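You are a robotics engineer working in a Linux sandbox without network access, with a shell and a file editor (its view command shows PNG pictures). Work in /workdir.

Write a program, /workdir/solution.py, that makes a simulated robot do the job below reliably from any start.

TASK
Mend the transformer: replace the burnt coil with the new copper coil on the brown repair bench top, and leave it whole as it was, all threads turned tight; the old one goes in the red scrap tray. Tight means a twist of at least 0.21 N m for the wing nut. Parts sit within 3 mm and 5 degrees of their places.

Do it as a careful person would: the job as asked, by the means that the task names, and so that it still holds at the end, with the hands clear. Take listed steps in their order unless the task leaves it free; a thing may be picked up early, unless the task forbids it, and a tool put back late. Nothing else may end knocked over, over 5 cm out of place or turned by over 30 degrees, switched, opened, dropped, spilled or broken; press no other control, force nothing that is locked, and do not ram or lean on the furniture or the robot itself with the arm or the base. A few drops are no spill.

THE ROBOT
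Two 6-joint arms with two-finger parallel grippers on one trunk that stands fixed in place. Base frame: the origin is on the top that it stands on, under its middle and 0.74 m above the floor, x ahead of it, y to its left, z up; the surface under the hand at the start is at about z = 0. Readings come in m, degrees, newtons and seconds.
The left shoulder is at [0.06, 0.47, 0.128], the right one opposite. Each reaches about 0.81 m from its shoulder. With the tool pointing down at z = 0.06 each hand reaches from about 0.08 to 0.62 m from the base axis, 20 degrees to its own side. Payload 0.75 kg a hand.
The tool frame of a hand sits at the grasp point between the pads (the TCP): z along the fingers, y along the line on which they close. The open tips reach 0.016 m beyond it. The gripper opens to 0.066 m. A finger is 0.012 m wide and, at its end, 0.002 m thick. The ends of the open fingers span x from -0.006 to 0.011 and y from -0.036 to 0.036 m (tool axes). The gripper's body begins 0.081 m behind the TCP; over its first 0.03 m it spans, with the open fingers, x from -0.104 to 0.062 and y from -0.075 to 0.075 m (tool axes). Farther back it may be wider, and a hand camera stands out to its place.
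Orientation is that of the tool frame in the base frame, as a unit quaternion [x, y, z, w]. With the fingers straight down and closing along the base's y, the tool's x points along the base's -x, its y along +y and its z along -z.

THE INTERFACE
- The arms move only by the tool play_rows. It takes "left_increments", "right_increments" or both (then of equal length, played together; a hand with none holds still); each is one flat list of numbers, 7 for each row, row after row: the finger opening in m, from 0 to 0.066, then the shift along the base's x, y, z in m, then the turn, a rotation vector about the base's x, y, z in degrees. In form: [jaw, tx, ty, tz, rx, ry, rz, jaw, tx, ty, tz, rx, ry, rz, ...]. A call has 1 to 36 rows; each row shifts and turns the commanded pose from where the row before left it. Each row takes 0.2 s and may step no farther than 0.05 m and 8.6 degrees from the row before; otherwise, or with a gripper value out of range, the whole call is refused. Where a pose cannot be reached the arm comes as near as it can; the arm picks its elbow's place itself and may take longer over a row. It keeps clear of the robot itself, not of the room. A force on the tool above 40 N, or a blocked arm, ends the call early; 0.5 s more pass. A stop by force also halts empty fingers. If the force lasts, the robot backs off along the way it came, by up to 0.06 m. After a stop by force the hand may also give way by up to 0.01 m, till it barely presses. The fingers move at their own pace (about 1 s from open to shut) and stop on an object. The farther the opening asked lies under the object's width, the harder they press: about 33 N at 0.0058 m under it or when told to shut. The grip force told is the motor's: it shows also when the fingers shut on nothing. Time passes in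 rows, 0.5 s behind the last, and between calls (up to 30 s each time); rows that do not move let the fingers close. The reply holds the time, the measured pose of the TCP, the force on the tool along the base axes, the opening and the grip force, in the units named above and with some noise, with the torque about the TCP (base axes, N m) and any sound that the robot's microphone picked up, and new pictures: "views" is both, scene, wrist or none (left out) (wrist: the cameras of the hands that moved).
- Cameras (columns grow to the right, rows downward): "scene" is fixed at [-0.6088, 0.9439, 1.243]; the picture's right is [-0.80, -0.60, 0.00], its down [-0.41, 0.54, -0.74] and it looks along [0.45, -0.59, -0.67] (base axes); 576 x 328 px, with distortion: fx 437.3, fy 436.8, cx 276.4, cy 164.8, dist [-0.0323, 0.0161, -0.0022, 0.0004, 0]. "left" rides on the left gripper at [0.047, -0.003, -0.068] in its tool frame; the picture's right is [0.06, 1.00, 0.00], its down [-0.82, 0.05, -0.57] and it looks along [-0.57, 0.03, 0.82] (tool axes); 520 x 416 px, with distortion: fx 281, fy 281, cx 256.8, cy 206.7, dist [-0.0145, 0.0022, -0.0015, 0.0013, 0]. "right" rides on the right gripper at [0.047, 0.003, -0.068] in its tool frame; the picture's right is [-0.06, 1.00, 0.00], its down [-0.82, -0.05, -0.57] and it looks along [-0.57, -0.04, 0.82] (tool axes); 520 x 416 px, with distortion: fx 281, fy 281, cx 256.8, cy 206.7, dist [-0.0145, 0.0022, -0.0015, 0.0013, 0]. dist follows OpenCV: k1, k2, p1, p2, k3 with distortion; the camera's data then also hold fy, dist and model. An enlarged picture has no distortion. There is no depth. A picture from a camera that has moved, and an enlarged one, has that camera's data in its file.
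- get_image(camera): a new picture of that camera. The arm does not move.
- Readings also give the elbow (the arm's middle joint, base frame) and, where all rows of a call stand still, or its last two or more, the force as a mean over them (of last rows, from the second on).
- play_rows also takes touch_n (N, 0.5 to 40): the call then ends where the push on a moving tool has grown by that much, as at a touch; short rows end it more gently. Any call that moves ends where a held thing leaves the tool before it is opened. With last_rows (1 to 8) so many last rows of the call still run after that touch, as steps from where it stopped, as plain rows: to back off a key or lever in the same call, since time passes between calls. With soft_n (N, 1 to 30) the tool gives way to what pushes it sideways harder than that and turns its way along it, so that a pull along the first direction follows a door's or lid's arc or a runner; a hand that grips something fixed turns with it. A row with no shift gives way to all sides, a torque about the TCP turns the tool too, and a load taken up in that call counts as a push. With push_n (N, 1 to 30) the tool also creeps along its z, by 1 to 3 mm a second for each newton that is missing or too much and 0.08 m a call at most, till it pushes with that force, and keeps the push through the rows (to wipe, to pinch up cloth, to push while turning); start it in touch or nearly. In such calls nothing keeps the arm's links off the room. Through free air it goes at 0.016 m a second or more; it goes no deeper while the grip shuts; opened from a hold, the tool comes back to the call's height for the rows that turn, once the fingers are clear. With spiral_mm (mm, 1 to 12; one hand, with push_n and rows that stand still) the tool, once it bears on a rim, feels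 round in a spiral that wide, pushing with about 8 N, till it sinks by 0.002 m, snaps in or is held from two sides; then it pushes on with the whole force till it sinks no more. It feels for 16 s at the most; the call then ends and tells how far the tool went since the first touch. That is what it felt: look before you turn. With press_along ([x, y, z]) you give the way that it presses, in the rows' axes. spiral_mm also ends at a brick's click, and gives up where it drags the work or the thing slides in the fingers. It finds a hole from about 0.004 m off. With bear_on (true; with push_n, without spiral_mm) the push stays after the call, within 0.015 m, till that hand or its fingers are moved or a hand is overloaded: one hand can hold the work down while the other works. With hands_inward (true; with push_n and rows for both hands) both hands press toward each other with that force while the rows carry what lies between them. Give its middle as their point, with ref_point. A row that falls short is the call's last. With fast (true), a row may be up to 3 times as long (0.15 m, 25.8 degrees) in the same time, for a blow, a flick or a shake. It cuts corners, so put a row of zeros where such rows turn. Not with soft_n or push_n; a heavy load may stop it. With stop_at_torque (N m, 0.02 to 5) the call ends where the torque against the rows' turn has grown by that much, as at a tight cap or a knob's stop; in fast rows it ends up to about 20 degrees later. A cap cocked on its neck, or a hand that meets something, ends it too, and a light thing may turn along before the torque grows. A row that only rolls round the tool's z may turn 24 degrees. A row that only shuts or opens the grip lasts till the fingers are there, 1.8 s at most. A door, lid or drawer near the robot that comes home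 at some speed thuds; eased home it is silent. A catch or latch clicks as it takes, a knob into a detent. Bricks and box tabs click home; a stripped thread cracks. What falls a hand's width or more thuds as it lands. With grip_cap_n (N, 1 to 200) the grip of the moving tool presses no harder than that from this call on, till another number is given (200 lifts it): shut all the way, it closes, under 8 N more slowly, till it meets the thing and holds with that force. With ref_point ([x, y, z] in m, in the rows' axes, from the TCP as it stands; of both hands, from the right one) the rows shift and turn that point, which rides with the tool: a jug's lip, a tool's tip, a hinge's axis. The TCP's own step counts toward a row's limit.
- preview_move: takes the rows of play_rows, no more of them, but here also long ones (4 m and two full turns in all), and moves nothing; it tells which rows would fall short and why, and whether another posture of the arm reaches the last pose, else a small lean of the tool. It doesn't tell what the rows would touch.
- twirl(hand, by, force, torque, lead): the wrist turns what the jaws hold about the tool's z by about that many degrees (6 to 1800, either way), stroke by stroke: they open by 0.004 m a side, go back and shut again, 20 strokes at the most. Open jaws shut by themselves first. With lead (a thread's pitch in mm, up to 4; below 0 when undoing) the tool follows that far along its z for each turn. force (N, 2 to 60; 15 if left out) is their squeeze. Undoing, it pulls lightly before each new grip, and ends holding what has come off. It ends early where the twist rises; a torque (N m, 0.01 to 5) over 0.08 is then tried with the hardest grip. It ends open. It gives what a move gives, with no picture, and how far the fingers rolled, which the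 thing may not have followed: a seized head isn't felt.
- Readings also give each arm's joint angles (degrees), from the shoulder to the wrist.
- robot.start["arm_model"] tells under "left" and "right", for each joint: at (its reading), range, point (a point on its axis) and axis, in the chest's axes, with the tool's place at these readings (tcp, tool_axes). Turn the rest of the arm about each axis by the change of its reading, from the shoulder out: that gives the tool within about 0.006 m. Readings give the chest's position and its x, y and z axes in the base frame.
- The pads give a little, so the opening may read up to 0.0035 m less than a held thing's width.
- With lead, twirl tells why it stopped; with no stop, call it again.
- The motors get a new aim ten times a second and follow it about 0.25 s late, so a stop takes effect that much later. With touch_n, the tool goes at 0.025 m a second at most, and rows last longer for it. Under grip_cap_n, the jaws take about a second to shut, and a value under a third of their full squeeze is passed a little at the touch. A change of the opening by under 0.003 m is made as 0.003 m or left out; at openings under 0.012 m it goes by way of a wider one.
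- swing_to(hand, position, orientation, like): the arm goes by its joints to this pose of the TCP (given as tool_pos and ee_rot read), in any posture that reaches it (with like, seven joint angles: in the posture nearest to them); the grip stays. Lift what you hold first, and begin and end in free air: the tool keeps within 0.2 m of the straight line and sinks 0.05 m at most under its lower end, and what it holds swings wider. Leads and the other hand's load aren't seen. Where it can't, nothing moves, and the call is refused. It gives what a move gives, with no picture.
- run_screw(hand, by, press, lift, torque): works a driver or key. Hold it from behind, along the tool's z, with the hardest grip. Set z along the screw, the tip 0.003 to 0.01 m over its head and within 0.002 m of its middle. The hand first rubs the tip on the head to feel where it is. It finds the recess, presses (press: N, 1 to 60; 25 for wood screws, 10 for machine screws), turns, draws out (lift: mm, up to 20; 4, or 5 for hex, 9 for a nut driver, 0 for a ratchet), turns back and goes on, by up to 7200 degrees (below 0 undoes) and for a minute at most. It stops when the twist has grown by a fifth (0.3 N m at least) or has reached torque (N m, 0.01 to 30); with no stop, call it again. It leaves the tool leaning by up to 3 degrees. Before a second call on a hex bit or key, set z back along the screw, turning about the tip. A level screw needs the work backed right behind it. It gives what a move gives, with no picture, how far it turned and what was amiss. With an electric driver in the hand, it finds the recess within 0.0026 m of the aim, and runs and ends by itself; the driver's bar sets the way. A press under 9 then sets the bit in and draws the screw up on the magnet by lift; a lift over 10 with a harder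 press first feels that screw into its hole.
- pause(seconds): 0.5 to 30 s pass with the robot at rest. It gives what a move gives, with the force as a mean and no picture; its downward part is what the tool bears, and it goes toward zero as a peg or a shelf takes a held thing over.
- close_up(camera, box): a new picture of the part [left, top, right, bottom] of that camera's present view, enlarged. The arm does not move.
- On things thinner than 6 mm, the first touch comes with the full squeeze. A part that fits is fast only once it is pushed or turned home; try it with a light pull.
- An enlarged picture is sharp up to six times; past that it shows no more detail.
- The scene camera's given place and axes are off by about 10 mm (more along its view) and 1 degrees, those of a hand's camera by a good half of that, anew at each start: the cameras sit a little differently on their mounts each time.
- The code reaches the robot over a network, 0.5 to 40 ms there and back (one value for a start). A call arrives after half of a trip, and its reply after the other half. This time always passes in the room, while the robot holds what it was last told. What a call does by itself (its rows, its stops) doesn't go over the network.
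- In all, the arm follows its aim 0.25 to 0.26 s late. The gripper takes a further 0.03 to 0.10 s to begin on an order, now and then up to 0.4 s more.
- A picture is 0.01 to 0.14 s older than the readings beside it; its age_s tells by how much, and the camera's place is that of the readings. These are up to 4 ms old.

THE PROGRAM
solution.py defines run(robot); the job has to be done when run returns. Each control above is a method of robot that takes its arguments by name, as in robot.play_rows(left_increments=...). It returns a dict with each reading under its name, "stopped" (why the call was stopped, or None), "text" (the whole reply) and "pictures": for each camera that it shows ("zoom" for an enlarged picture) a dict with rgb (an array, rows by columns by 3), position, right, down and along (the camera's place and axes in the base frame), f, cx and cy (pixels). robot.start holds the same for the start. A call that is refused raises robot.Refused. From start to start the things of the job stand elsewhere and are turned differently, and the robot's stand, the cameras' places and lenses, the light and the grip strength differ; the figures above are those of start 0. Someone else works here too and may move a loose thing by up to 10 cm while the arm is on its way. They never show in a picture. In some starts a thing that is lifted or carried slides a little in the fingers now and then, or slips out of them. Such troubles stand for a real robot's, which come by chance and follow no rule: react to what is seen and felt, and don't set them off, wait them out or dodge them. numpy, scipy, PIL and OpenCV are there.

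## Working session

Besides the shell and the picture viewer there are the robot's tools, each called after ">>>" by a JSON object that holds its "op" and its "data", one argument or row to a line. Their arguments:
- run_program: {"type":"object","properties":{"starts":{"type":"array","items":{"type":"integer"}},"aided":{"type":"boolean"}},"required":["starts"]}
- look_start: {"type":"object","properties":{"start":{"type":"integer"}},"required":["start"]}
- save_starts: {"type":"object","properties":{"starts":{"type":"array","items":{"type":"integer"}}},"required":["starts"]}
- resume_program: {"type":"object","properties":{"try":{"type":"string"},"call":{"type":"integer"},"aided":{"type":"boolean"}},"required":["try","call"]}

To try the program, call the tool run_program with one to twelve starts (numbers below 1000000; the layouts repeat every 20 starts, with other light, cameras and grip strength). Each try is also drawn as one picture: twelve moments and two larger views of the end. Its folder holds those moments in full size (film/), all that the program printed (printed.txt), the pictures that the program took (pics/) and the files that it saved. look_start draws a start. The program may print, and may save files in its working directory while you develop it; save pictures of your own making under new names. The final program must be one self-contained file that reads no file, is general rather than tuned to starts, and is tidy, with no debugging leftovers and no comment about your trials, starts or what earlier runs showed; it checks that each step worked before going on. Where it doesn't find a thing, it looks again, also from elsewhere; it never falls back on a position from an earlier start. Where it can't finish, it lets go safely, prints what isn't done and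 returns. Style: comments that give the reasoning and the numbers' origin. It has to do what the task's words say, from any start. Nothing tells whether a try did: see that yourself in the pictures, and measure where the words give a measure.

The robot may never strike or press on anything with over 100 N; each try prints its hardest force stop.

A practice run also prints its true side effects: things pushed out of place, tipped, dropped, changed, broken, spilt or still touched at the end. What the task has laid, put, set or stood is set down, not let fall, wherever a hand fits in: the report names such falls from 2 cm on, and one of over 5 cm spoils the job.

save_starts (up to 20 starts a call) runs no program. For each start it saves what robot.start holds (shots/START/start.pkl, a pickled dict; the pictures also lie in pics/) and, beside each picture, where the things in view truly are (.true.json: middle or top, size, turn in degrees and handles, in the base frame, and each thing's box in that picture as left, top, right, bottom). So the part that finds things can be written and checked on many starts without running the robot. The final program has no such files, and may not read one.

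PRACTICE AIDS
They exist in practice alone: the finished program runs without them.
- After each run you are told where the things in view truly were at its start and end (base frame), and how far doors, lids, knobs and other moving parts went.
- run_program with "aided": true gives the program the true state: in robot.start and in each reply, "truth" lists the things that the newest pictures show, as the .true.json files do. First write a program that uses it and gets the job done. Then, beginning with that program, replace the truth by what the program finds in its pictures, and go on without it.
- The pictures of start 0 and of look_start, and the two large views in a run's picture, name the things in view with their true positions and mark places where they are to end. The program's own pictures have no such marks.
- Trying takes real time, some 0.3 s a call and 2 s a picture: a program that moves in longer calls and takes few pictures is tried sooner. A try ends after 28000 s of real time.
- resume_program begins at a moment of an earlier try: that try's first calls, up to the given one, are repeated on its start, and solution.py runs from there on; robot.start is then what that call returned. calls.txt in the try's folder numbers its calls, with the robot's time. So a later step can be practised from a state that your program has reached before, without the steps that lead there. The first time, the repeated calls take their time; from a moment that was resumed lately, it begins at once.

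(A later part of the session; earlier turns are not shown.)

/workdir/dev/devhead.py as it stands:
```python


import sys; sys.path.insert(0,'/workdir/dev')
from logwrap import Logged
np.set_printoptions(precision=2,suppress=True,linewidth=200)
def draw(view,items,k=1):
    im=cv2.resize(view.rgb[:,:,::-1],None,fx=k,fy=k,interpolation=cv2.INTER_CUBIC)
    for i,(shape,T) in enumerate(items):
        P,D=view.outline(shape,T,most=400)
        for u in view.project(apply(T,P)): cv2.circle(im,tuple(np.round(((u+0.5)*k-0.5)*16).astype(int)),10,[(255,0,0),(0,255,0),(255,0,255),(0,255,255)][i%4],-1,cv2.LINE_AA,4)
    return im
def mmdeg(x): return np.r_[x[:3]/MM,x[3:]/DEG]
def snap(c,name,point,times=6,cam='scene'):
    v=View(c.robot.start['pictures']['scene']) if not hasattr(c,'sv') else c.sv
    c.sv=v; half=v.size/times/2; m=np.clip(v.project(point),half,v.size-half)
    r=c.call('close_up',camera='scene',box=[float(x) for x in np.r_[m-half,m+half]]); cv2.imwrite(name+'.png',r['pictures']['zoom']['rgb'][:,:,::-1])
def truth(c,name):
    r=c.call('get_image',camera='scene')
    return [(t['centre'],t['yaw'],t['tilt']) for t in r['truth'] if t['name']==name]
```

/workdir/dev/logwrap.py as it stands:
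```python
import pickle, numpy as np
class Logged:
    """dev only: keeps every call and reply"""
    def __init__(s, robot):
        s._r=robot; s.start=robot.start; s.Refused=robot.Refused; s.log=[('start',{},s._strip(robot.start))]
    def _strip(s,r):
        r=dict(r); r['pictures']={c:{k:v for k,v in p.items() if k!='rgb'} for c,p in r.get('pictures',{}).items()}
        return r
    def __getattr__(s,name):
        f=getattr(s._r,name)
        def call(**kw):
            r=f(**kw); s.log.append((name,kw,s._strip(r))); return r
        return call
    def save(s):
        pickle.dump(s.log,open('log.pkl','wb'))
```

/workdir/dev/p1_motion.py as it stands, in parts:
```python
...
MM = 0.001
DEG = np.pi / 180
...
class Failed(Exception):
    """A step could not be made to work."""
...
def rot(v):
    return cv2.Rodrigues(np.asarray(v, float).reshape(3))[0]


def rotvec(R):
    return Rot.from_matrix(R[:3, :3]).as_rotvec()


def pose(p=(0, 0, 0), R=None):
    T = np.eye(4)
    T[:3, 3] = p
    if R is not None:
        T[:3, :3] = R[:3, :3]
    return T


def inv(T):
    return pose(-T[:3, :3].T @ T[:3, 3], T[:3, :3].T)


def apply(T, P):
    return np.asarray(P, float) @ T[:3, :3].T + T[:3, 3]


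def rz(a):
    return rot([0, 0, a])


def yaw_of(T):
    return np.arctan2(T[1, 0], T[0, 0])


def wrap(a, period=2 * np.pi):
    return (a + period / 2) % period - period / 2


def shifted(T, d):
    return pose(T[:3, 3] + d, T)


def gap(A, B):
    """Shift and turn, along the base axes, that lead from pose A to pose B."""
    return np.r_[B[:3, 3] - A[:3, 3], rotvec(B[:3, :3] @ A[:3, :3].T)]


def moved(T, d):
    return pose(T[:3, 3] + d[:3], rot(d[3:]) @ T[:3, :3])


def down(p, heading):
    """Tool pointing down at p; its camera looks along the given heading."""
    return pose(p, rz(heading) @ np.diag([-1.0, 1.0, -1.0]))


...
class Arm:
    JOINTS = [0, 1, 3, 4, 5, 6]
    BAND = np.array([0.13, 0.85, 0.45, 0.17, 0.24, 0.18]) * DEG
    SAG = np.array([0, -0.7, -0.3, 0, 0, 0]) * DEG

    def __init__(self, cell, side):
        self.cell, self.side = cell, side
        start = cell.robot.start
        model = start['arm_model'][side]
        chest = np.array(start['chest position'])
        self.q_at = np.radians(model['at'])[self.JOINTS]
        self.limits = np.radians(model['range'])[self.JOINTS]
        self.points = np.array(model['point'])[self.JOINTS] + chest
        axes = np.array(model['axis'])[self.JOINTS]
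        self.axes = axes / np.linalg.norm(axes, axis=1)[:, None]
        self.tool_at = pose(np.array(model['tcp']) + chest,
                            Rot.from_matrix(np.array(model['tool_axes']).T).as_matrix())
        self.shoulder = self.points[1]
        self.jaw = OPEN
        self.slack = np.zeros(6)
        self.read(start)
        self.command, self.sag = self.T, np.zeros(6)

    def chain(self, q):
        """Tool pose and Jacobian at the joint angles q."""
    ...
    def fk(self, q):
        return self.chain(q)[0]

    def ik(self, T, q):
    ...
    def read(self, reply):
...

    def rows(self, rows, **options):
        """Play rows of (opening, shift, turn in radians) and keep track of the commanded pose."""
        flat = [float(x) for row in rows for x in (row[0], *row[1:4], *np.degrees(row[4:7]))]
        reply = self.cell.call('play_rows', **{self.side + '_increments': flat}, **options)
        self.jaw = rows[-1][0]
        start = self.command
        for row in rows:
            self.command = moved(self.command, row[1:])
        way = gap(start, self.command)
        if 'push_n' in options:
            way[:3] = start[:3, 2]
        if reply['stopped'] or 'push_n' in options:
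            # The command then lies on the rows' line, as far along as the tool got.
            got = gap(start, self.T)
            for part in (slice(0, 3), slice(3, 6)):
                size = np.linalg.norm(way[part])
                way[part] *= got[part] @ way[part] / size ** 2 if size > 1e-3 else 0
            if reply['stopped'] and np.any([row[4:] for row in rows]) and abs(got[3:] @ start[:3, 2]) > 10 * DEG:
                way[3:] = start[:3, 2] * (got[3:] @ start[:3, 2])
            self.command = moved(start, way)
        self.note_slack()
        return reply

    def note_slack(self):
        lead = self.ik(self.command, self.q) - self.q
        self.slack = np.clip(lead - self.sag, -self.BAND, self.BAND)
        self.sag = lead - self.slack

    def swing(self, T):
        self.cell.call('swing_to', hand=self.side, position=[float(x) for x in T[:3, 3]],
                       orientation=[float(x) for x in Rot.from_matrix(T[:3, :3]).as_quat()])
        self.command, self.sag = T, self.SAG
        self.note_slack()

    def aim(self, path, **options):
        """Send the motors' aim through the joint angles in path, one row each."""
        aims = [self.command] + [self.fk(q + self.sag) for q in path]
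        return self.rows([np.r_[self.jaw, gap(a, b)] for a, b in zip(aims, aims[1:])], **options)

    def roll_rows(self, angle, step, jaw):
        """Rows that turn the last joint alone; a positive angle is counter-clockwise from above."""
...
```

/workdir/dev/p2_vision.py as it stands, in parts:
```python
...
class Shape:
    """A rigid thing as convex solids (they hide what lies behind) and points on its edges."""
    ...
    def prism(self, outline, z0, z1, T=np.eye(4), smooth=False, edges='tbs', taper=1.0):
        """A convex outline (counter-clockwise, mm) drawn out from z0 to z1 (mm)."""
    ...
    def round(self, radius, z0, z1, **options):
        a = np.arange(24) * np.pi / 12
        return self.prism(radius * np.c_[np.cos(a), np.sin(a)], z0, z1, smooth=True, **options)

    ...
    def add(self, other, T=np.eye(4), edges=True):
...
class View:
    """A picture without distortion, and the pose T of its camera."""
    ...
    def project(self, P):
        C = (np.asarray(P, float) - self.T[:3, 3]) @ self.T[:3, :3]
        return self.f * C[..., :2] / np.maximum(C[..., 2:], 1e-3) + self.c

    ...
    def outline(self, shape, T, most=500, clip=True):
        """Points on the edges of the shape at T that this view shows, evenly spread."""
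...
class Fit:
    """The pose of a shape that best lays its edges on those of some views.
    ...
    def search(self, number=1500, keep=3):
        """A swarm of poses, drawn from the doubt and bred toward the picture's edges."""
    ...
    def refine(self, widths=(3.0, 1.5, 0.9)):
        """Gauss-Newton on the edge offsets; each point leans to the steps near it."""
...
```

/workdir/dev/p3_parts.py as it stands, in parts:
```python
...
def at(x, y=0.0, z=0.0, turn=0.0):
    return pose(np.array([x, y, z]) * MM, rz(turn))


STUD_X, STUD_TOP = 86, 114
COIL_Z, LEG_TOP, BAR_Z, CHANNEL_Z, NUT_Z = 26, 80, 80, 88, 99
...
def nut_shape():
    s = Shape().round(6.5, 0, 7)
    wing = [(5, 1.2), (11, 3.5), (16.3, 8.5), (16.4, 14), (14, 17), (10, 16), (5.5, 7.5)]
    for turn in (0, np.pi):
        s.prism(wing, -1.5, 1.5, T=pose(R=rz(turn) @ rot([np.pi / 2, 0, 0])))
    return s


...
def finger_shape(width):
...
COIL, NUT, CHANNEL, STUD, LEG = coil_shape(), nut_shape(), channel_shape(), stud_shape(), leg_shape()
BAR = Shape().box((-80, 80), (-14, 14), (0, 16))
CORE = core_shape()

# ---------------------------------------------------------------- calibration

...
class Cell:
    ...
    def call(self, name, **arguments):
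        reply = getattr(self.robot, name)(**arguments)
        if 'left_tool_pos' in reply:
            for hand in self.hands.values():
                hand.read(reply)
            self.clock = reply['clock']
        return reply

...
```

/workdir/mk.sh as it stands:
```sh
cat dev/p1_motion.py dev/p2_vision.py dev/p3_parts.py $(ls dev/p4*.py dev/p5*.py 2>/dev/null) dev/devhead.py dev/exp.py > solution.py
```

```bash
cd /workdir; python3 - <<'E'
s=open('dev/p1_motion.py').read()
i=s.index('    def rows(self, rows')
s=s[:i]+'''    def rows(self, rows, **options):
        """Play rows of (opening, shift, turn in radians) and keep track of the commanded pose."""
        flat = [float(x) for row in rows for x in (row[0], *row[1:4], *np.degrees(row[4:7]))]
        reply = self.cell.call('play_rows', **{self.side + '_increments': flat}, **options)
        self.jaw = rows[-1][0]
        line = [self.command]
        for row in rows:
            line.append(moved(line[-1], row[1:]))
        self.command = line[-1]
        if reply['stopped']:
            # The command then lies on the rows' line, as far along as the tool got.
            line = [moved(a, gap(a, b) * t) for a, b in zip(line, line[1:]) for t in np.arange(0, 1.01, 0.05)]
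            self.command = min(line, key=lambda T: np.linalg.norm(gap(T, self.T) * [1, 1, 1, 0.1, 0.1, 0.1]))
        return reply

    def swing(self, T):
        self.cell.call('swing_to', hand=self.side, position=[float(x) for x in T[:3, 3]],
                       orientation=[float(x) for x in Rot.from_matrix(T[:3, :3]).as_quat()])
        self.command = T

    def aim(self, path, **options):
        """Send the motors' aim through the joint angles in path, one row each."""
        for k in range(0, len(path), 36):
            aims = [self.command] + [self.fk(q + self.sag) for q in path[k:k + 36]]
            reply = self.rows([np.r_[self.jaw, gap(a, b)] for a, b in zip(aims, aims[1:])], **options)
            if reply['stopped']:
                break
        return reply

    def roll_rows(self, angle, step, jaw):
        """Rows that turn the last joint alone; a positive angle is counter-clockwise from above."""
        n = int(np.ceil(abs(angle) / step - 1e-6))
        return [np.r_[jaw, 0, 0, 0, -self.command[:3, 2] * angle / n]] * n

    def track(self, path, **options):
        """Lead the joints through path, one band ahead of them, and leave the aim where they end."""
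        aims, lead, last = [], np.zeros(6), self.q
        for q in path:
            lead = np.clip(lead + (q - last) / (0.15 * DEG) * self.BAND, -self.BAND, self.BAND)
            aims.append(q + lead)
            last = q
        return self.aim(aims + [aims[-1], aims[-1], last], **options)

    def go(self, T, step=0.03, **options):
        d = gap(self.T, T)
        n = int(max(1, np.ceil(np.linalg.norm(d[:3]) / step), np.ceil(np.linalg.norm(d[3:]) / (6 * DEG))))
        path = [self.q]
        for k in range(1, n + 1):
            path.append(self.ik(moved(self.T, d * k / n), path[-1]))
        return self.track(path[1:], **options)

    def settle(self, T, tol=0.3 * MM, tol_z=1.5 * MM, tol_turn=0.6 * DEG, tries=30, point=(0, 0, 0)):
        w = 1 / np.r_[tol, tol, tol_z, [tol_turn] * 3]
        goal = T @ pose(point)
        for k in range(tries):
            now, J = self.chain(self.q)
            e = gap(now @ pose(point), goal) * w
            if np.hypot(*e[:2]) < 1 and np.abs(e[2:]).max() < 1:
                return k
            J[:3] += np.cross(J[3:].T, now[:3, :3] @ point).T
            A = J * w[:, None]
            best = None
            for mask in range(1, 64):
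                use = [j for j in range(6) if mask >> j & 1]
                dq = np.zeros(6)
                dq[use] = np.linalg.lstsq(A[:, use], e, rcond=None)[0]
                risk = (0.08 * DEG + 0.15 * np.abs(dq[use])) * np.linalg.norm(A[:, use], axis=0)
                cost = np.sum((e - A @ dq) ** 2) + 0.3 * np.sum(risk ** 2)
                if best is None or cost < best[0]:
                    best = cost, dq
            dq = best[1]
            way, before = np.sign(dq), self.q
            self.aim([before + dq + way * self.BAND] * 3 + [before + dq])
            got = self.q - before
            stuck = (way != 0) & (got * way < 0.25 * np.abs(dq))
            self.sag = self.sag + 0.35 * (dq - got) + 0.1 * self.BAND * way * stuck
        return -1
'''
s=s.replace("        self.slack = np.zeros(6)\n","").replace("self.command, self.sag = self.T, np.zeros(6)","self.command, self.sag = self.T, self.SAG")
s=s.replace("BAND = np.array([0.13, 0.85, 0.45, 0.17, 0.24, 0.18])","BAND = np.array([0.15, 0.85, 0.45, 0.2, 0.25, 0.22])")
open('dev/p1_motion.py','w').write(s)
E
cat > dev/exp.py <<'E'
def run(robot):
    robot=Logged(robot); c=Cell(robot)
    try:
        a=c.hands['right']; a.go(shifted(a.T,[-0.03,0,0.03]))
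        rng=np.random.default_rng(1)
        for P in ([0.06,-0.2,0.16],[0.12,-0.1,0.16],[0.15,0.03,0.16]):
          T=down(P,np.pi/2); a.swing(shifted(T,[0,0,0.03]))
          for k in range(6):
            T2=moved(T,rng.normal(size=6)*np.r_[[3*MM]*3,[1*DEG]*3])
            a.go(shifted(T2,[0,0,0.02])); a.go(T2); e0=mmdeg(gap(T2,a.T)); n=a.settle(T2); e1=mmdeg(gap(T2,a.T))
            q=a.q.copy(); J=a.chain(q)[1]; q[1]+=-5*MM/J[2,1]; T3=a.fk(q); a.track([q])
            print(n,'go',e0,'settle',e1,'dip',mmdeg(gap(T3,a.T)),'sag',a.sag/DEG)
    finally:
        robot.save()
E
sh mk.sh
```

```text
(no output)
```

>>> {"op": "run_program", "data": {
  "starts": [3,13]
}}

```text
start 3: the program ran to its end; ended at 326 s after 240 calls; force stops 0; side effects: none; picture: runs/016_start3/film.png
truly, at the start (base frame, m): copper coil middle [0.155, 0.015, 0.056], turned -90.0 degrees; copper coil middle [0.052, -0.159, 0.03], turned -130.0 degrees; copper coil middle [0.155, -0.095, 0.056], turned -90.0 degrees; laminated bar middle [0.155, -0.04, 0.088], turned -90.0 degrees; clamp channel middle [0.155, -0.04, 0.093], turned -90.0 degrees; wing nut middle [0.155, 0.046, 0.107], turned -90.0 degrees; wing nut middle [0.155, -0.126, 0.107], turned -90.0 degrees; burnt coil middle [0.155, -0.04, 0.056], turned -90.0 degrees; red scrap tray top [0.185, 0.235, 0.004], turned -90.0 degrees; leaflet middle [0.406, -0.135, 0.133], turned -106.0 degrees; red scrap tray middle [0.185, 0.235, 0.015], turned -90.0 degrees; transformer core middle [0.155, -0.04, 0.057], turned -90.0 degrees
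truly, at the end (base frame, m): copper coil middle [0.155, 0.015, 0.056], turned -90.0 degrees; copper coil middle [0.052, -0.159, 0.03], turned -130.0 degrees; copper coil middle [0.155, -0.095, 0.056], turned -90.0 degrees; laminated bar middle [0.155, -0.04, 0.088], turned -90.0 degrees; clamp channel middle [0.155, -0.04, 0.093], turned -90.0 degrees; wing nut middle [0.155, 0.046, 0.107], turned -90.0 degrees; wing nut middle [0.155, -0.126, 0.107], turned -90.0 degrees; burnt coil middle [0.155, -0.04, 0.056], turned -90.0 degrees; red scrap tray top [0.185, 0.235, 0.004], turned -90.0 degrees; transformer core middle [0.155, -0.04, 0.057], turned -90.0 degrees; red scrap tray middle [0.185, 0.235, 0.015], turned -90.0 degrees; leaflet middle [0.406, -0.135, 0.133], turned -106.0 degrees
2] dip [-0.11  0.05  0.79  0.13 -0.02  0.03] sag [-0.02 -0.66 -0.3   0.03 -0.08  0.04]
1 go [-0.09 -0.83 -1.68  0.01 -0.05  0.06] settle [-0.07  0.07 -1.27  0.28  0.13  0.07] dip [ 0.62  0.46  0.09  0.14 -0.04  0.01] sag [ 0.03 -0.68 -0.34 -0.03 -0.01  0.16]
4 go [ 1.74 -2.07 -3.06 -0.3   0.1  -0.03] settle [-0.07 -0.18 -0.27  0.49  0.32  0.  ] dip [-0.21 -0.42  0.1  -0.09 -0.11  0.04] sag [ 0.09 -0.7  -0.48 -0.05  0.16  0.09]
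1 go [ 0.14 -1.75 -0.8  -0.41 -0.01 -0.03] settle [ 0.03  0.04 -0.51  0.09 -0.09  0.01] dip [-0.75 -0.59 -1.39 -0.31  0.04  0.06] sag [ 0.06 -0.81 -0.47  0.01  0.14  0.08]
5 go [ 0.3  -0.88  0.09 -0.18 -0.05 -0.2 ] settle [-0.08  0.12 -0.3   0.01  0.06 -0.28] dip [-0.67  0.12  0.8   0.27 -0.02  0.12] sag [ 0.06 -0.9  -0.46  0.03  0.07 -0.01]
1 go [-0.38 -0.37 -0.16  0.02  0.02  0.12] settle [-0.18  0.12 -0.17  0.15 -0.01  0.11] dip [-0.37  0.1  -0.38 -0.08 -0.01  0.08] sag [ 0.06 -0.9  -0.46 -0.02  0.08  0.06]
18 go [ 0.15  0.31  0.66  0.11 -0.03 -0.01] settle [-0.04  0.23  0.05 -0.1   0.   -0.  ] dip [ 0.12 -0.13  0.3   0.02 -0.01 -0.07] sag [ 0.06 -0.93 -0.37  0.06  0.14 -0.02]
9 go [-0.37  0.26 -0.35 -0.07 -0.13 -0.04] settle [-0.07  0.07 -0.05 -0.1   0.06 -0.03] dip [-0.35 -0.73  2.3   0.1   0.01  0.01] sag [ 0.11 -1.05 -0.35  0.09 -0.01  0.02]
6 go [-1.01 -2.29 -0.34  0.13 -0.01  0.17] settle [-0.01  0.01 -0.36  0.34 -0.54 -0.27] dip [ 0.05 -0.51 -1.19 -0.3   0.01  0.01] sag [ 0.05 -0.81 -0.41  0.02  0.17  0.  ]
8 go [-0.77 -0.26 -8.86 -0.98  0.15  0.07] settle [-0.27  0.03  0.24 -0.04 -0.29  0.04] dip [ 0.25 -0.78  4.5   0.43 -0.17 -0.  ] sag [ 0.03 -2.06 -0.37  0.03  0.17 -0.08]
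6 go [-0.87 -0.67  1.38 -0.1  -0.03  0.04] settle [-0.09  0.01 -0.83 -0.3  -0.5   0.3 ] dip [-0.25  0.31 -1.    0.04  0.04  0.01] sag [-0.02 -1.16 -0.2   0.07 -0.16 -0.02]
15 go [-0.46 -0.75 -5.88 -0.65 -0.04  0.17] settle [-0.15  0.05 -0.59  0.05 -0.13 -0.07] dip [ 0.25 -1.06  1.81  0.02 -0.08 -0.01] sag [-0.01 -0.88 -0.46 -0.03  0.02 -0.08]
12 go [ 0.07 -0.69 -6.92 -0.81  0.14  0.2 ] settle [ 0.27 -0.08 -0.72  0.1  -0.09  0.02] dip [ 0.24  0.12  5.29  0.51 -0.08 -0.02] sag [-0.01 -1.23 -0.39  0.06  0.05 -0.01]
-1 go [-0.09 -1.8  -5.23 -0.56  0.2  -0.09] settle [ 0.31  0.39 -1.22 -0.17 -0.17 -0.08] dip [ 0.06 -0.23  5.    0.56 -0.1  -0.01] sag [-0.05 -1.63 -0.43 -0.01  0.04 -0.07]
22 go [-0.02 -1.92 -0.96 -0.28  0.11  0.12] settle [ 0.26 -0.01 -1.26 -0.06  0.33  0.01] dip [ 0.35  0.38 -0.1   0.18  0.05 -0.1 ] sag [-0.02 -1.15 -0.46  0.03 -0.04 -0.02]

start 13: the program ran to its end; ended at 196 s after 145 calls; force stops 0; side effects: none; picture: runs/016_start13/film.png
truly, at the start (base frame, m): copper coil middle [0.155, 0.015, 0.056], turned -90.0 degrees; copper coil middle [0.08, -0.201, 0.03], turned -7.0 degrees; copper coil middle [0.155, -0.095, 0.056], turned -90.0 degrees; clamp channel middle [0.155, -0.04, 0.093], turned -90.0 degrees; wing nut middle [0.155, 0.046, 0.107], turned -90.0 degrees; wing nut middle [0.155, -0.126, 0.107], turned -90.0 degrees; burnt coil middle [0.155, -0.04, 0.056], turned -90.0 degrees; red scrap tray top [0.185, 0.235, 0.004], turned -90.0 degrees; leaflet middle [0.398, -0.097, 0.133], turned -96.0 degrees; transformer core middle [0.155, -0.04, 0.057], turned -90.0 degrees; red scrap tray middle [0.185, 0.235, 0.015], turned -90.0 degrees
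truly, at the end (base frame, m): copper coil middle [0.155, 0.015, 0.056], turned -90.0 degrees; copper coil middle [0.08, -0.201, 0.03], turned -7.0 degrees; copper coil middle [0.155, -0.095, 0.056], turned -90.0 degrees; clamp channel middle [0.155, -0.04, 0.093], turned -90.0 degrees; wing nut middle [0.155, 0.046, 0.107], turned -90.0 degrees; wing nut middle [0.155, -0.126, 0.107], turned -90.0 degrees; burnt coil middle [0.155, -0.04, 0.056], turned -90.0 degrees; red scrap tray top [0.185, 0.235, 0.004], turned -90.0 degrees; transformer core middle [0.155, -0.04, 0.057], turned -90.0 degrees; red scrap tray middle [0.185, 0.235, 0.015], turned -90.0 degrees; leaflet middle [0.398, -0.097, 0.133], turned -96.0 degrees; yellow wound tooth middle [-0.115, -0.3, 0.034], turned -84.0 degrees
 0.12] dip [ 0.19 -0.45 -0.01 -0.16 -0.02 -0.  ] sag [ 0.01 -0.66 -0.31 -0.07  0.13 -0.02]
2 go [-0.26 -0.43 -0.68 -0.43 -0.12  0.13] settle [ 0.03 -0.24  0.04 -0.19 -0.14  0.11] dip [-0.08  0.15 -1.09 -0.22  0.01  0.  ] sag [ 0.02 -0.67 -0.31 -0.08  0.03  0.07]
1 go [ 0.06 -0.46 -0.97 -0.34  0.09 -0.13] settle [ 0.25  0.02 -0.67 -0.24  0.03  0.13] dip [ 0.17 -0.12  0.01  0.02 -0.01 -0.02] sag [ 0.02 -0.83 -0.29 -0.07 -0.01  0.11]
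1 go [ 0.15 -0.75 -1.   -0.24 -0.01 -0.33] settle [ 0.04 -0.15 -0.9  -0.05  0.14  0.17] dip [ 0.24 -0.4   1.2   0.27 -0.12  0.1 ] sag [ 0.04 -0.96 -0.29 -0.1  -0.03  0.2 ]
1 go [-0.38 -1.36  0.99 -0.01 -0.13  0.01] settle [ 0.22  0.14  0.2   0.28 -0.29  0.06] dip [ 0.04 -0.31  0.9   0.23 -0.09  0.02] sag [ 0.04 -0.93 -0.29 -0.06 -0.01  0.21]
8 go [ 0.22 -1.08 -0.47 -0.04 -0.18  0.  ] settle [-0.28  0.03 -0.45  0.38 -0.04 -0.03] dip [-0.16 -0.2  -1.4  -0.36  0.06  0.02] sag [ 0.04 -0.91 -0.31 -0.    0.11  0.07]
6 go [-0.24 -1.5  -0.94 -0.2   0.01 -0.08] settle [-0.23 -0.09 -0.04  0.14 -0.   -0.11] dip [ 0.33 -0.01 -0.29  0.03 -0.06  0.03] sag [ 0.04 -0.82 -0.41 -0.02 -0.13 -0.05]
0 go [ 0.13 -0.23 -0.25  0.03 -0.01  0.07] settle [ 0.13 -0.23 -0.25  0.03 -0.01  0.07] dip [ 0.35  0.55  0.69  0.25 -0.16  0.07] sag [ 0.04 -0.82 -0.41 -0.02 -0.13 -0.05]
7 go [ 0.29  0.4   0.25  0.14 -0.09  0.02] settle [-0.01 -0.19 -0.25 -0.13  0.15 -0.04] dip [ 0.05 -0.51  2.1   0.21  0.   -0.09] sag [ 0.06 -1.09 -0.4   0.07  0.   -0.03]
7 go [-0.67  0.63 -6.16 -0.8   0.07  0.03] settle [ 0.03 -0.28  0.73 -0.16 -0.47 -0.25] dip [ 0.15  0.22  5.    0.66 -0.11 -0.01] sag [ 0.04 -1.94 -0.38 -0.02 -0.07 -0.03]
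5 go [-0.57  0.33  1.47  0.26 -0.06 -0.21] settle [ 0.02  0.04  0.68  0.2  -0.38  0.2 ] dip [ 0.24  0.77 -0.7  -0.03 -0.   -0.01] sag [ 0.02 -1.24 -0.39  0.01  0.    0.04]
16 go [ 0.04  0.85 -2.28 -0.09  0.05 -0.01] settle [-0.15 -0.14  0.02  0.12 -0.05  0.  ] dip [-0.05 -0.19  5.19  0.61 -0.11  0.  ] sag [ 0.01 -1.93 -0.24 -0.04  0.06  0.01]
3 go [ 0.46 -0.19  2.08  0.17 -0.12 -0.1 ] settle [-0.13 -0.08  0.49 -0.18  0.06 -0.02] dip [ 0.14 -0.28  3.    0.55 -0.11 -0.02] sag [ 0.   -1.57 -0.15 -0.01 -0.12 -0.  ]
5 go [-0.09 -0.31 -3.82 -0.35  0.03 -0.22] settle [ 0.02  0.09  0.67  0.13 -0.05  0.15] dip [-0.05 -1.04  3.3   0.34 -0.02 -0.02] sag [ 0.   -1.77 -0.12 -0.02 -0.01  0.03]
1 go [-0.32 -0.33 -0.75 -0.13 -0.03 -0.24] settle [ 0.08  0.08 -0.46  0.04 -0.12  0.07] dip [ 0.24 -0.62  4.71  0.43 -0.18 -0.06] sag [ 0.01 -1.76 -0.21 -0.03  0.05  0.06]
```

```bash
cd /workdir; python3 - <<'E'
s=open('dev/p1_motion.py').read()
s=s.replace('''    BAND = np.array([0.15, 0.85, 0.45, 0.2, 0.25, 0.22]) * DEG
    SAG = np.array([0, -0.7, -0.3, 0, 0, 0]) * DEG
''','''    EDGES = np.array([[-0.15, -0.4, -0.8, -0.2, -0.25, -0.22], [0.15, 0.15, 0.1, 0.2, 0.25, 0.22]]) * DEG
''')
s=s.replace("self.command, self.sag = self.T, self.SAG","self.command, self.learned = self.T, np.zeros((2, 6))")
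i=s.index('    def swing(self, T)')
s=s[:i]+'''    def polar(self, T):
        """Azimuth and distance from the shoulder, and the wrist's twist away from that azimuth."""
        dx, dy = T[:2, 3] - self.shoulder[:2]
        azimuth = np.arctan2(dy, dx)
        return azimuth, np.hypot(dx, dy), wrap(np.arctan2(-T[0, 1], T[1, 1]) - azimuth)

    def stretch(self, T):
        """Distance from the shoulder to the wrist."""
        return np.linalg.norm(apply(T @ inv(self.tool_at), self.points[4]) - self.shoulder)

    def led(self, q, way):
        """The pose to command so that the joints go to q (way: -1 or 1) or stay there (way: 0)."""
        low, high = self.EDGES + self.learned
        low[1] -= 3.9 * DEG * self.polar(self.fk(q))[1]
        return self.fk(q + (low + high) / 2 + way * (high - low) / 2)

    def aim(self, poses, **options):
        for k in range(0, len(poses), 36):
            line = [self.command] + poses[k:k + 36]
            reply = self.rows([np.r_[self.jaw, gap(a, b)] for a, b in zip(line, line[1:])], **options)
            if reply['stopped']:
                break
        return reply

    def roll_rows(self, angle, step, jaw):
        """Rows that turn the last joint alone; a positive angle is counter-clockwise from above."""
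        n = int(np.ceil(abs(angle) / step - 1e-6))
        return [np.r_[jaw, 0, 0, 0, -self.command[:3, 2] * angle / n]] * n

    def track(self, path, **options):
        """Lead the joints through path, one band ahead of them, and leave the aim where they end."""
        poses, way, last = [], np.zeros(6), self.q
        for q in path:
            way = np.clip(way + (q - last) / (0.15 * DEG), -1, 1)
            poses.append(self.led(q, way))
            last = q
        return self.aim(poses + [poses[-1], poses[-1], self.led(last, 0)], **options)

    def go(self, *stations, step=0.025, **options):
        """Straight lines through the given readings."""
        path, T = [self.q], self.T
        for station in stations:
            d = gap(T, station)
            n = int(max(1, np.ceil(np.linalg.norm(d[:3]) / step), np.ceil(np.linalg.norm(d[3:]) / (6 * DEG))))
            for k in range(1, n + 1):
                path.append(self.ik(moved(T, d * k / n), path[-1]))
            T = station
        return self.track(path[1:], **options)

    def dip(self, depth, rows=1, **options):
        """Down (or up) by the shoulder alone. Returns how far the tool went."""
        start = self.T[2, 3]
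        turn = np.eye(6)[1] * -depth / self.chain(self.q)[1][2, 1]
        self.track([self.q + turn * (k + 1) / rows for k in range(rows)], **options)
        return start - self.T[2, 3]

    def relax(self):
        return self.aim([self.led(self.q, 0)])

    def settle(self, T, tol=0.3 * MM, tol_z=1.5 * MM, tol_turn=0.6 * DEG, tries=30, point=(0, 0, 0)):
        w = 1 / np.r_[tol, tol, tol_z, [tol_turn] * 3]
        goal = T @ pose(point)
        for k in range(tries):
            now, J = self.chain(self.q)
            e = gap(now @ pose(point), goal) * w
            if np.hypot(*e[:2]) < 1 and np.abs(e[2:]).max() < 1:
                return k
            J[:3] += np.cross(J[3:].T, now[:3, :3] @ point).T
            A = J * w[:, None]
            best = None
            for mask in range(1, 64):
                use = [j for j in range(6) if mask >> j & 1]
                dq = np.zeros(6)
                dq[use] = np.linalg.lstsq(A[:, use], e, rcond=None)[0]
                risk = (0.08 * DEG + 0.15 * np.abs(dq[use])) * np.linalg.norm(A[:, use], axis=0)
                cost = np.sum((e - A @ dq) ** 2) + 0.3 * np.sum(risk ** 2)
                if best is None or cost < best[0]:
                    best = cost, dq
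            dq = np.clip(best[1], -2 * DEG, 2 * DEG)
            way, before = np.sign(dq), self.q
            self.aim([self.led(before + dq, way)] * 3 + [self.led(before + dq, 0)])
            got = self.q - before
            lesson = 0.4 * (dq - got) + 0.03 * DEG * way * (got * way < 0.25 * np.abs(dq))
            most = np.array([0.3, 1.5, 0.8, 0.3, 0.4, 0.3]) * DEG
            self.learned = np.clip(0.97 * self.learned + lesson * [way <= 0, way >= 0], -most, most)
        return -1
'''
open('dev/p1_motion.py','w').write(s)

s=open('dev/p3_parts.py').read()
s=s.replace("for turn in (0, np.pi):\n        s.prism(wing","for turn in (-np.pi / 2, np.pi / 2):\n        s.prism(wing")
i=s.index('# ---------------------------------------------------------------- calibration')
open('dev/p3_parts.py','w').write(s[:i].rstrip()+'\n')
E
cat > dev/p4_cell.py <<'E'


# ---------------------------------------------------------------- calibration

class Hand(Arm):
    """An arm whose true pose is kept known through its camera."""

    SPREAD = np.r_[np.array([1.0, 0.8, 0.8, 2.5, 1.5, 2.5]) * DEG, [5 * MM] * 3, [0.6 * DEG] * 3,
                   np.array([0.5, 0.5, 0.8]) * MM, [0.2 * DEG] * 3]

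    def __init__(self, cell, side, first):
        super().__init__(cell, side)
        self.own = slice(first, first + 18)
        picture = cell.robot.start['pictures'][side]
        self.lens = picture['f'], np.array([picture['cx'], picture['cy']]), np.array(picture['rgb'].shape[1::-1])
        self.mount = inv(self.T) @ View(picture).T
        self.seen_from = self.T
        self.held = None

    def fading(self, T):
        d = gap(self.seen_from, T)
        return np.exp(-np.linalg.norm(d[:3]) / 0.15 - np.linalg.norm(d[3:]) / (120 * DEG))

    def tool(self, state=None):
        e = (self.cell.state if state is None else state)[self.own]
        return moved(self.fk(self.q + e[:6]), e[12:] * self.fading(self.T))

    def eye(self, state=None):
        """The camera in the tool's frame."""
        return moved(self.mount, (self.cell.state if state is None else state)[self.own][6:12])

    def reading_for(self, T):
        e = self.cell.state[self.own]
        azimuth, _, twist = self.polar(T)
        was = self.polar(self.T)
        q = self.q + e[:6]
        q[0] += wrap(azimuth - was[0]) * np.sign(self.axes[0, 2])
        q[5] += (twist - was[2]) * np.sign(self.axes[5, 2])
        return self.fk(self.ik(moved(T, -e[12:] * self.fading(T)), q) - e[:6])

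    def move(self, *stations, **options):
        return self.go(*[self.reading_for(T) for T in stations], **options)

    def place(self, T, step=0.012, **options):
        d = gap(self.tool(), T)
        if np.linalg.norm(d[:3]) > 4 * MM or np.linalg.norm(d[3:]) > 2 * DEG:
            self.move(T, step=step)
        return self.settle(self.reading_for(T), **options)

    def travel(self, T, height):
        """Up to the given height, round the shoulder on an arc that keeps off the mast, and down to T."""
        start = self.tool()
        (a0, r0, t0), (a1, r1, t1) = self.polar(start), self.polar(T)
        tilt = rotvec(rz(-a0 - t0 + a1 + t1) @ start[:3, :3] @ T[:3, :3].T)

        def station(s, radius, z):
            azimuth, twist = a0 + s * wrap(a1 - a0), t0 + s * (t1 - t0)
            R = rz(azimuth + twist - a1 - t1) @ rot((1 - s) * tilt) @ T[:3, :3]
            return pose([*(self.shoulder[:2] + radius * np.array([np.cos(azimuth), np.sin(azimuth)])), z], R)

        z0, z1 = max(start[2, 3], height), max(T[2, 3], height)
        inner = 0.3 if abs(wrap(a1 - a0)) > 15 * DEG else 1.0
        n = int(max(abs(t1 - t0) / (30 * DEG), abs(wrap(a1 - a0)) / (10 * DEG))) + 1
        stations = [station(0, r0, z0)] + [station(s, min(r0 + s * (r1 - r0), inner), z0 + s * (z1 - z0))
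                                           for s in np.arange(n + 1) / n] + [station(1, r1, z1), T]
        keep = [start]
        for S in stations:
            if np.abs(gap(keep[-1], S)).max() > 2 * MM or S is T:
                keep.append(S)
        return self.move(*keep[1:])

    def grip(self, width, **options):
        return self.rows([np.r_[width, np.zeros(6)]] * 2, **options)

    def look(self, point=None, times=2.0, whole=True):
        """New pictures: the whole view and, if a point is given, the part around it, enlarged."""
        self.cell.age(self)
        views = []
        if whole:
            views.append(View(self.cell.call('get_image', camera=self.side)['pictures'][self.side]))
        if point is not None:
            f, centre, size = self.lens
            C = apply(inv(self.tool() @ self.eye()), point)
            half = size / times / 2
            middle = np.clip(f * C[:2] / max(C[2], 0.01) + centre, half, size - half)
            box = [float(x) for x in np.r_[middle - half, middle + half]]
            views.append(View(self.cell.call('close_up', camera=self.side, box=box)['pictures']['zoom']))
        return self.posed(views)

    def posed(self, views, load=True):
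        cover = Shape().add(finger_shape(self.width), self.tool(), edges=False)
        if load and self.held is not None:
            cover.add(self.held.shape, self.tool() @ self.held.in_hand, edges=False)
        for view in views:
            view.T, view.cover = self.tool() @ self.eye(), cover
        return views

    def learn_mount(self, views):
        fingers = finger_shape(self.width)
        fingers.solids = []
        for view in views:
            view.T, view.cover = self.eye(), Shape()
        fit = self.cell.learn(fingers, views, lambda state: inv(self.eye(state)), np.zeros(3), 0.6)
        self.posed(views)
        return fit

    def learn_pose(self, views, without=None, least=0.45):
        cell = self.cell
        fit = cell.learn(cell.assembly(without), views,
                         lambda state: inv(self.tool(state) @ self.eye(state)) @ cell.core(state),
                         self.tool()[:3, 3], least)
        self.posed(views)
        return fit

    def learn_load(self, views, shift=1.5 * MM, turn=2 * DEG):
        """Fit the held part in the hand."""
        part = self.held
        self.posed(views, load=False)
        tool = self.tool()
        fit = Fit(part.shape, views, tool @ part.in_hand, [shift] * 3 + [turn] * 3, apply(tool, [0, 0, 0.012])).search()
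        fit.good = fit.match >= 0.45
        if fit.good:
            part.in_hand = inv(tool) @ fit.T
        self.posed(views)
        return fit


class Part:
    def __init__(self, name, shape, seat, width, opening, tips, middle=3.8):
        self.name, self.shape, self.seat = name, shape, seat
        self.width, self.opening, self.tips, self.middle = width * MM, opening * MM, tips * MM, middle * MM
        self.fitted = seat
        self.T = None
        self.in_hand = None

    def grip(self, turn, lean=0.0):
        """The tool's pose in the part's frame."""
        return down([0, 0, self.tips], turn) @ pose(R=rot([0, -lean, 0])) @ pose([-self.middle, 0, -16 * MM])


class Cell:
    def __init__(self, robot):
        self.robot = robot
        self.hands = {'left': Hand(self, 'left', 0), 'right': Hand(self, 'right', 18)}
        self.state = np.zeros(42)
        self.doubt = np.diag(np.r_[Hand.SPREAD, Hand.SPREAD, 10 * MM, 10 * MM, 1 * MM,
                                   0.15 * DEG, 0.15 * DEG, 2 * DEG] ** 2)
        self.core_guess = np.eye(4)
        self.nuts = {end: Part('wing nut', NUT, at(end * STUD_X, 0, NUT_Z, np.pi / 2), 32.8, 44, 4.5, middle=0)
                     for end in (-1, 1)}
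        self.channel = Part('clamp channel', CHANNEL, at(0, 0, CHANNEL_Z), 35, 50, 3.5)
        self.bar = Part('laminated bar', BAR, at(0, 0, BAR_Z), 28, 40, 5)
        self.burnt = Part('burnt coil', COIL, at(0, 0, COIL_Z), 52, 66, 41)
        self.new = Part('new coil', COIL, at(0, 0, COIL_Z), 52, 66, 41)
        self.new.fitted = None
        self.parts = [*self.nuts.values(), self.channel, self.bar, self.burnt, self.new]

    def call(self, name, **arguments):
        reply = getattr(self.robot, name)(**arguments)
        if 'left_tool_pos' in reply:
            for hand in self.hands.values():
                hand.read(reply)
            self.clock = reply['clock']
        return reply

    def core(self, state=None):
        return moved(self.core_guess, (self.state if state is None else state)[36:])

    def assembly(self, without=None):
        s = Shape().add(CORE)
        if self.bar.fitted is None:
            for x in (-55, 0, 55):
                s.add(LEG, at(x))
        for part in self.parts:
            if part.fitted is not None:
                s.add(part.shape, part.fitted, edges=part.shape is not NUT and part is not without)
        return s

    def age(self, hand):
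        keep = np.ones(42)
        rest = slice(hand.own.start + 12, hand.own.stop)
        keep[rest] = 0.95 * hand.fading(hand.T)
        fresh = np.zeros(42)
        fresh[rest] = (1 - keep[rest] ** 2) * Hand.SPREAD[12:] ** 2
        fresh[[36, 37, 41]] = (0.15 * MM) ** 2, (0.15 * MM) ** 2, (0.05 * DEG) ** 2
        self.state = self.state * keep
        self.doubt = self.doubt * np.outer(keep, keep) + np.diag(fresh)
        hand.seen_from = hand.T

    def learn(self, shape, views, in_camera, pivot, least):
        """Fit a shape whose pose in the camera's frame follows from the state, and update that."""
        camera = views[0].T
        guess = camera @ in_camera(self.state)

        def offset(state):
            D = camera @ in_camera(state) @ inv(guess)
            return np.r_[apply(D, pivot) - pivot, rotvec(D)]

        def slopes(state):
            x = offset(state)
            return x, np.array([offset(state + 1e-5 * e) - x for e in np.eye(42)]).T / 1e-5

        x, G = slopes(self.state)
        spread = 2 * G @ self.doubt @ G.T + np.diag(np.r_[[0.7 * MM] * 3, [0.3 * DEG] * 3] ** 2)
        fit = Fit(shape, views[:1], guess, spread, pivot).search()
        if len(views) > 1:
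            fit.views = views
            fit.refine()
        fit.good = fit.match >= least and fit.count >= 40
        if fit.good:
            total = np.linalg.inv(fit.cov)
            floor = np.linalg.inv(np.eye(6) + (total - fit.weight) @ np.diag(np.r_[[0.05 * MM] * 3, [0.04 * DEG] * 3] ** 2))
            H, b = floor @ (total - fit.weight), floor @ total @ fit.x
            before, weight = self.state, np.linalg.inv(self.doubt)
            for k in range(3):
                if k:
                    x, G = slopes(self.state)
                self.doubt = np.linalg.inv(weight + G.T @ H @ G)
                self.state = self.state + self.doubt @ (G.T @ (b - H @ x) - weight @ (self.state - before))
        return fit
E
cat > dev/devhead.py <<'E'


import sys,pickle,os,io,time; sys.path.insert(0,'/workdir/dev')
from logwrap import Logged
np.set_printoptions(precision=2,suppress=True,linewidth=200)
def draw(view,items,k=1):
    im=cv2.resize(view.rgb[:,:,::-1],None,fx=k,fy=k,interpolation=cv2.INTER_CUBIC)
    for i,(shape,T) in enumerate(items):
        P,D=view.outline(shape,T,most=300)
        for u in view.project(apply(T,P)): cv2.circle(im,tuple(np.round(((u+0.5)*k-0.5)*16).astype(int)),10,[(255,0,0),(0,255,0),(255,0,255),(0,255,255)][i%4],-1,cv2.LINE_AA,4)
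    return im
def mmdeg(x): return np.r_[x[:3]/MM,x[3:]/DEG]
def snap(c,name,point,times=6):
    v=c.sv; half=v.size/times/2; m=np.clip(v.project(point),half,v.size-half)
    r=c.call('close_up',camera='scene',box=[float(x) for x in np.r_[m-half,m+half]]); cv2.imwrite(name+'.png',r['pictures']['zoom']['rgb'][:,:,::-1])
def truth(c,name):
    r=c.call('get_image',camera='scene')
    return [(t['centre'],t['yaw'],t['tilt']) for t in r['truth'] if t['name']==name]
class _P(pickle.Pickler):
    def persistent_id(s,o):
        if isinstance(o,Logged): return 'robot'
        if isinstance(o,(Shape,type)) or type(o).__name__=='function':
            for k,v in globals().items():
                if v is o and not k.startswith('_') and (isinstance(o,Shape) or getattr(o,'__module__',None)==Cell.__module__): return k
class _U(pickle.Unpickler):
    def persistent_load(s,k): return s.robot if k=='robot' else globals()[k]
def checkpoint(c,name):
    c.ncalls=c.robot.base+len(c.robot.log)-1
    with open('ck_%s.pkl'%name,'wb') as f: _P(f).dump(c)
    print('== checkpoint',name,'call',c.ncalls,'t',c.clock,flush=True)
def restore(robot,path):
    u=_U(open(path,'rb')); u.robot=robot; c=u.load(); robot.base=c.ncalls; return c
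def note(c,*a): print('[%d %.0f]'%(c.robot.base+len(c.robot.log)-1,c.clock),*a,flush=True)
def keep(c,name,views,items):
    n=c.robot.base+len(c.robot.log)-1
    cv2.imwrite('v%04d_%s.png'%(n,name),np.hstack([cv2.resize(draw(v,items),(520,416)) for v in views]))
    for v in views: v._maps=None
    with open('v%04d_%s.pkl'%(n,name),'wb') as f: _P(f).dump(([(v.rgb,v.f,v.c,v.T,v.cover) for v in views],items))
E
sed -i 's/s._r=robot;/s._r=robot; s.base=0;/' dev/logwrap.py
cat > dev/exp.py <<'E'

def calibrate(c,a,end):
    core=c.core(); H=a.polar(pose(apply(core,[end*0.086,0,0])))[0]
    p=lambda z,back: apply(core,[end*(0.086+back),0,z])
    a.travel(down(p(0.2,0.05),H),0.2)
    vs=a.look(); vs+=a.look(apply(a.tool(),[0,0.04,0]),2,False)+a.look(apply(a.tool(),[0,-0.04,0]),2,False)
    f=a.learn_mount(vs); g=a.learn_pose(vs); note(c,'mount',f.match,'pose',g.match,mmdeg(g.x)); keep(c,'cal',vs[:1],[(c.assembly(),c.core())])
    core=c.core()
    for h in (-80,80):
        a.travel(down(p(0.17,0),H+h*DEG),0.17); vs=a.look(); g=a.learn_pose(vs); note(c,'pose',g.match,mmdeg(g.x))
def see_nut(c,a,nut):
    vs=a.look(apply(c.core()@nut.fitted,[0,0,0.008]),3); f=a.learn_pose(vs)
    g=Fit(NUT,vs[1:],c.core()@nut.fitted,[0.3*MM,0.3*MM,1.5*MM,0.3*DEG,0.3*DEG,10*DEG]).search()
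    M=inv(c.core())@g.T
    note(c,'fit %.2f %.2f'%(f.match,g.match),mmdeg(f.x),'nut',M[:3,3]/MM,yaw_of(M)/DEG); keep(c,'nut',vs,[(c.assembly(),c.core()),(NUT,g.T)])
    if f.match<0.45 or g.match<0.35: raise Failed('lost')
    nut.fitted=pose([nut.seat[0,3],0,M[2,3]],rz(yaw_of(M)))
def over(c,a,nut,twist):
    return min((c.core()@nut.fitted@nut.grip(t) for t in (0,np.pi)),key=lambda T:abs(a.polar(T)[2]-twist))
def undo(c,a,nut,until):
    a.jaw=nut.opening
    a.travel(shifted(over(c,a,nut,-np.pi/2),[0,0,0.03]),0.15); see_nut(c,a,nut)
    while True:
        T=over(c,a,nut,-np.pi/2); n=a.place(T,tol=0.7*MM,tol_turn=1*DEG); note(c,'placed',n)
        for k in range(6):
            turn=np.pi/2-a.polar(a.tool())[2]
            rows=a.roll_rows(turn,23*DEG,0.025); rise=np.r_[0,0,0,turn/2/np.pi*MM/len(rows),0,0,0]
            r=a.rows([np.r_[0.025,np.zeros(6)]]+[x+rise for x in rows]); w=a.width; F=a.force; tq=a.torque[2]
            nut.fitted=pose([0,0,turn/2/np.pi*MM])@nut.fitted@pose(R=rz(turn))
            e1=mmdeg(gap(over(c,a,nut,np.pi/2),a.tool()))
            up=None
            if nut.fitted[2,3]>until:
                cmd=a.command; up=-a.dip(-6*MM)/MM; note(c,'tug',up,a.width,a.force,'z',nut.fitted[2,3])
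                if up>3: return
                a.aim([cmd])
            r2=a.rows([np.r_[nut.opening,np.zeros(6)]]+a.roll_rows(-np.pi,23*DEG,nut.opening))
            e=gap(over(c,a,nut,-np.pi/2),a.tool()); note(c,'   ',w,tq,F,e1[:3],mmdeg(e),r['stopped'],r2['stopped'])
            if np.hypot(*e[:2])>1.5*MM or abs(e[2])>2.5*MM or w<0.029 or nut.fitted[2,3]>until+2*MM: break
        see_nut(c,a,nut)
def run(robot):
    core=[t for t in robot.start['truth'] if t['name']=='clamp channel'][0]['centre']
    robot=Logged(robot); c=Cell(robot); c.core_guess=pose([core[0]+0.005,core[1]-0.005,0],rz(-np.pi/2)); c.sv=View(robot.start['pictures']['scene'])
    try:
        for s,sg in (('left',1),('right',-1)):
            a=c.hands[s]; a.go(shifted(a.T,[-0.02,0,0.04])); a.travel(down([0.16,sg*0.25,0.3],-sg*70*DEG),0.3)
        a=c.hands['right']; calibrate(c,a,1); checkpoint(c,'cal')
        undo(c,a,c.nuts[1],0.109); checkpoint(c,'off')
        a.move(shifted(a.tool(),[0,0,0.02])); vs=a.look(a.tool()[:3,3],2); keep(c,'lifted',vs,[]); snap(c,'lifted',a.tool()[:3,3])
    except Failed as e: print('FAILED',e)
    finally:
        robot.save()
E
sh mk.sh; python3 -c "import solution"
```

```text
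(no output)
```

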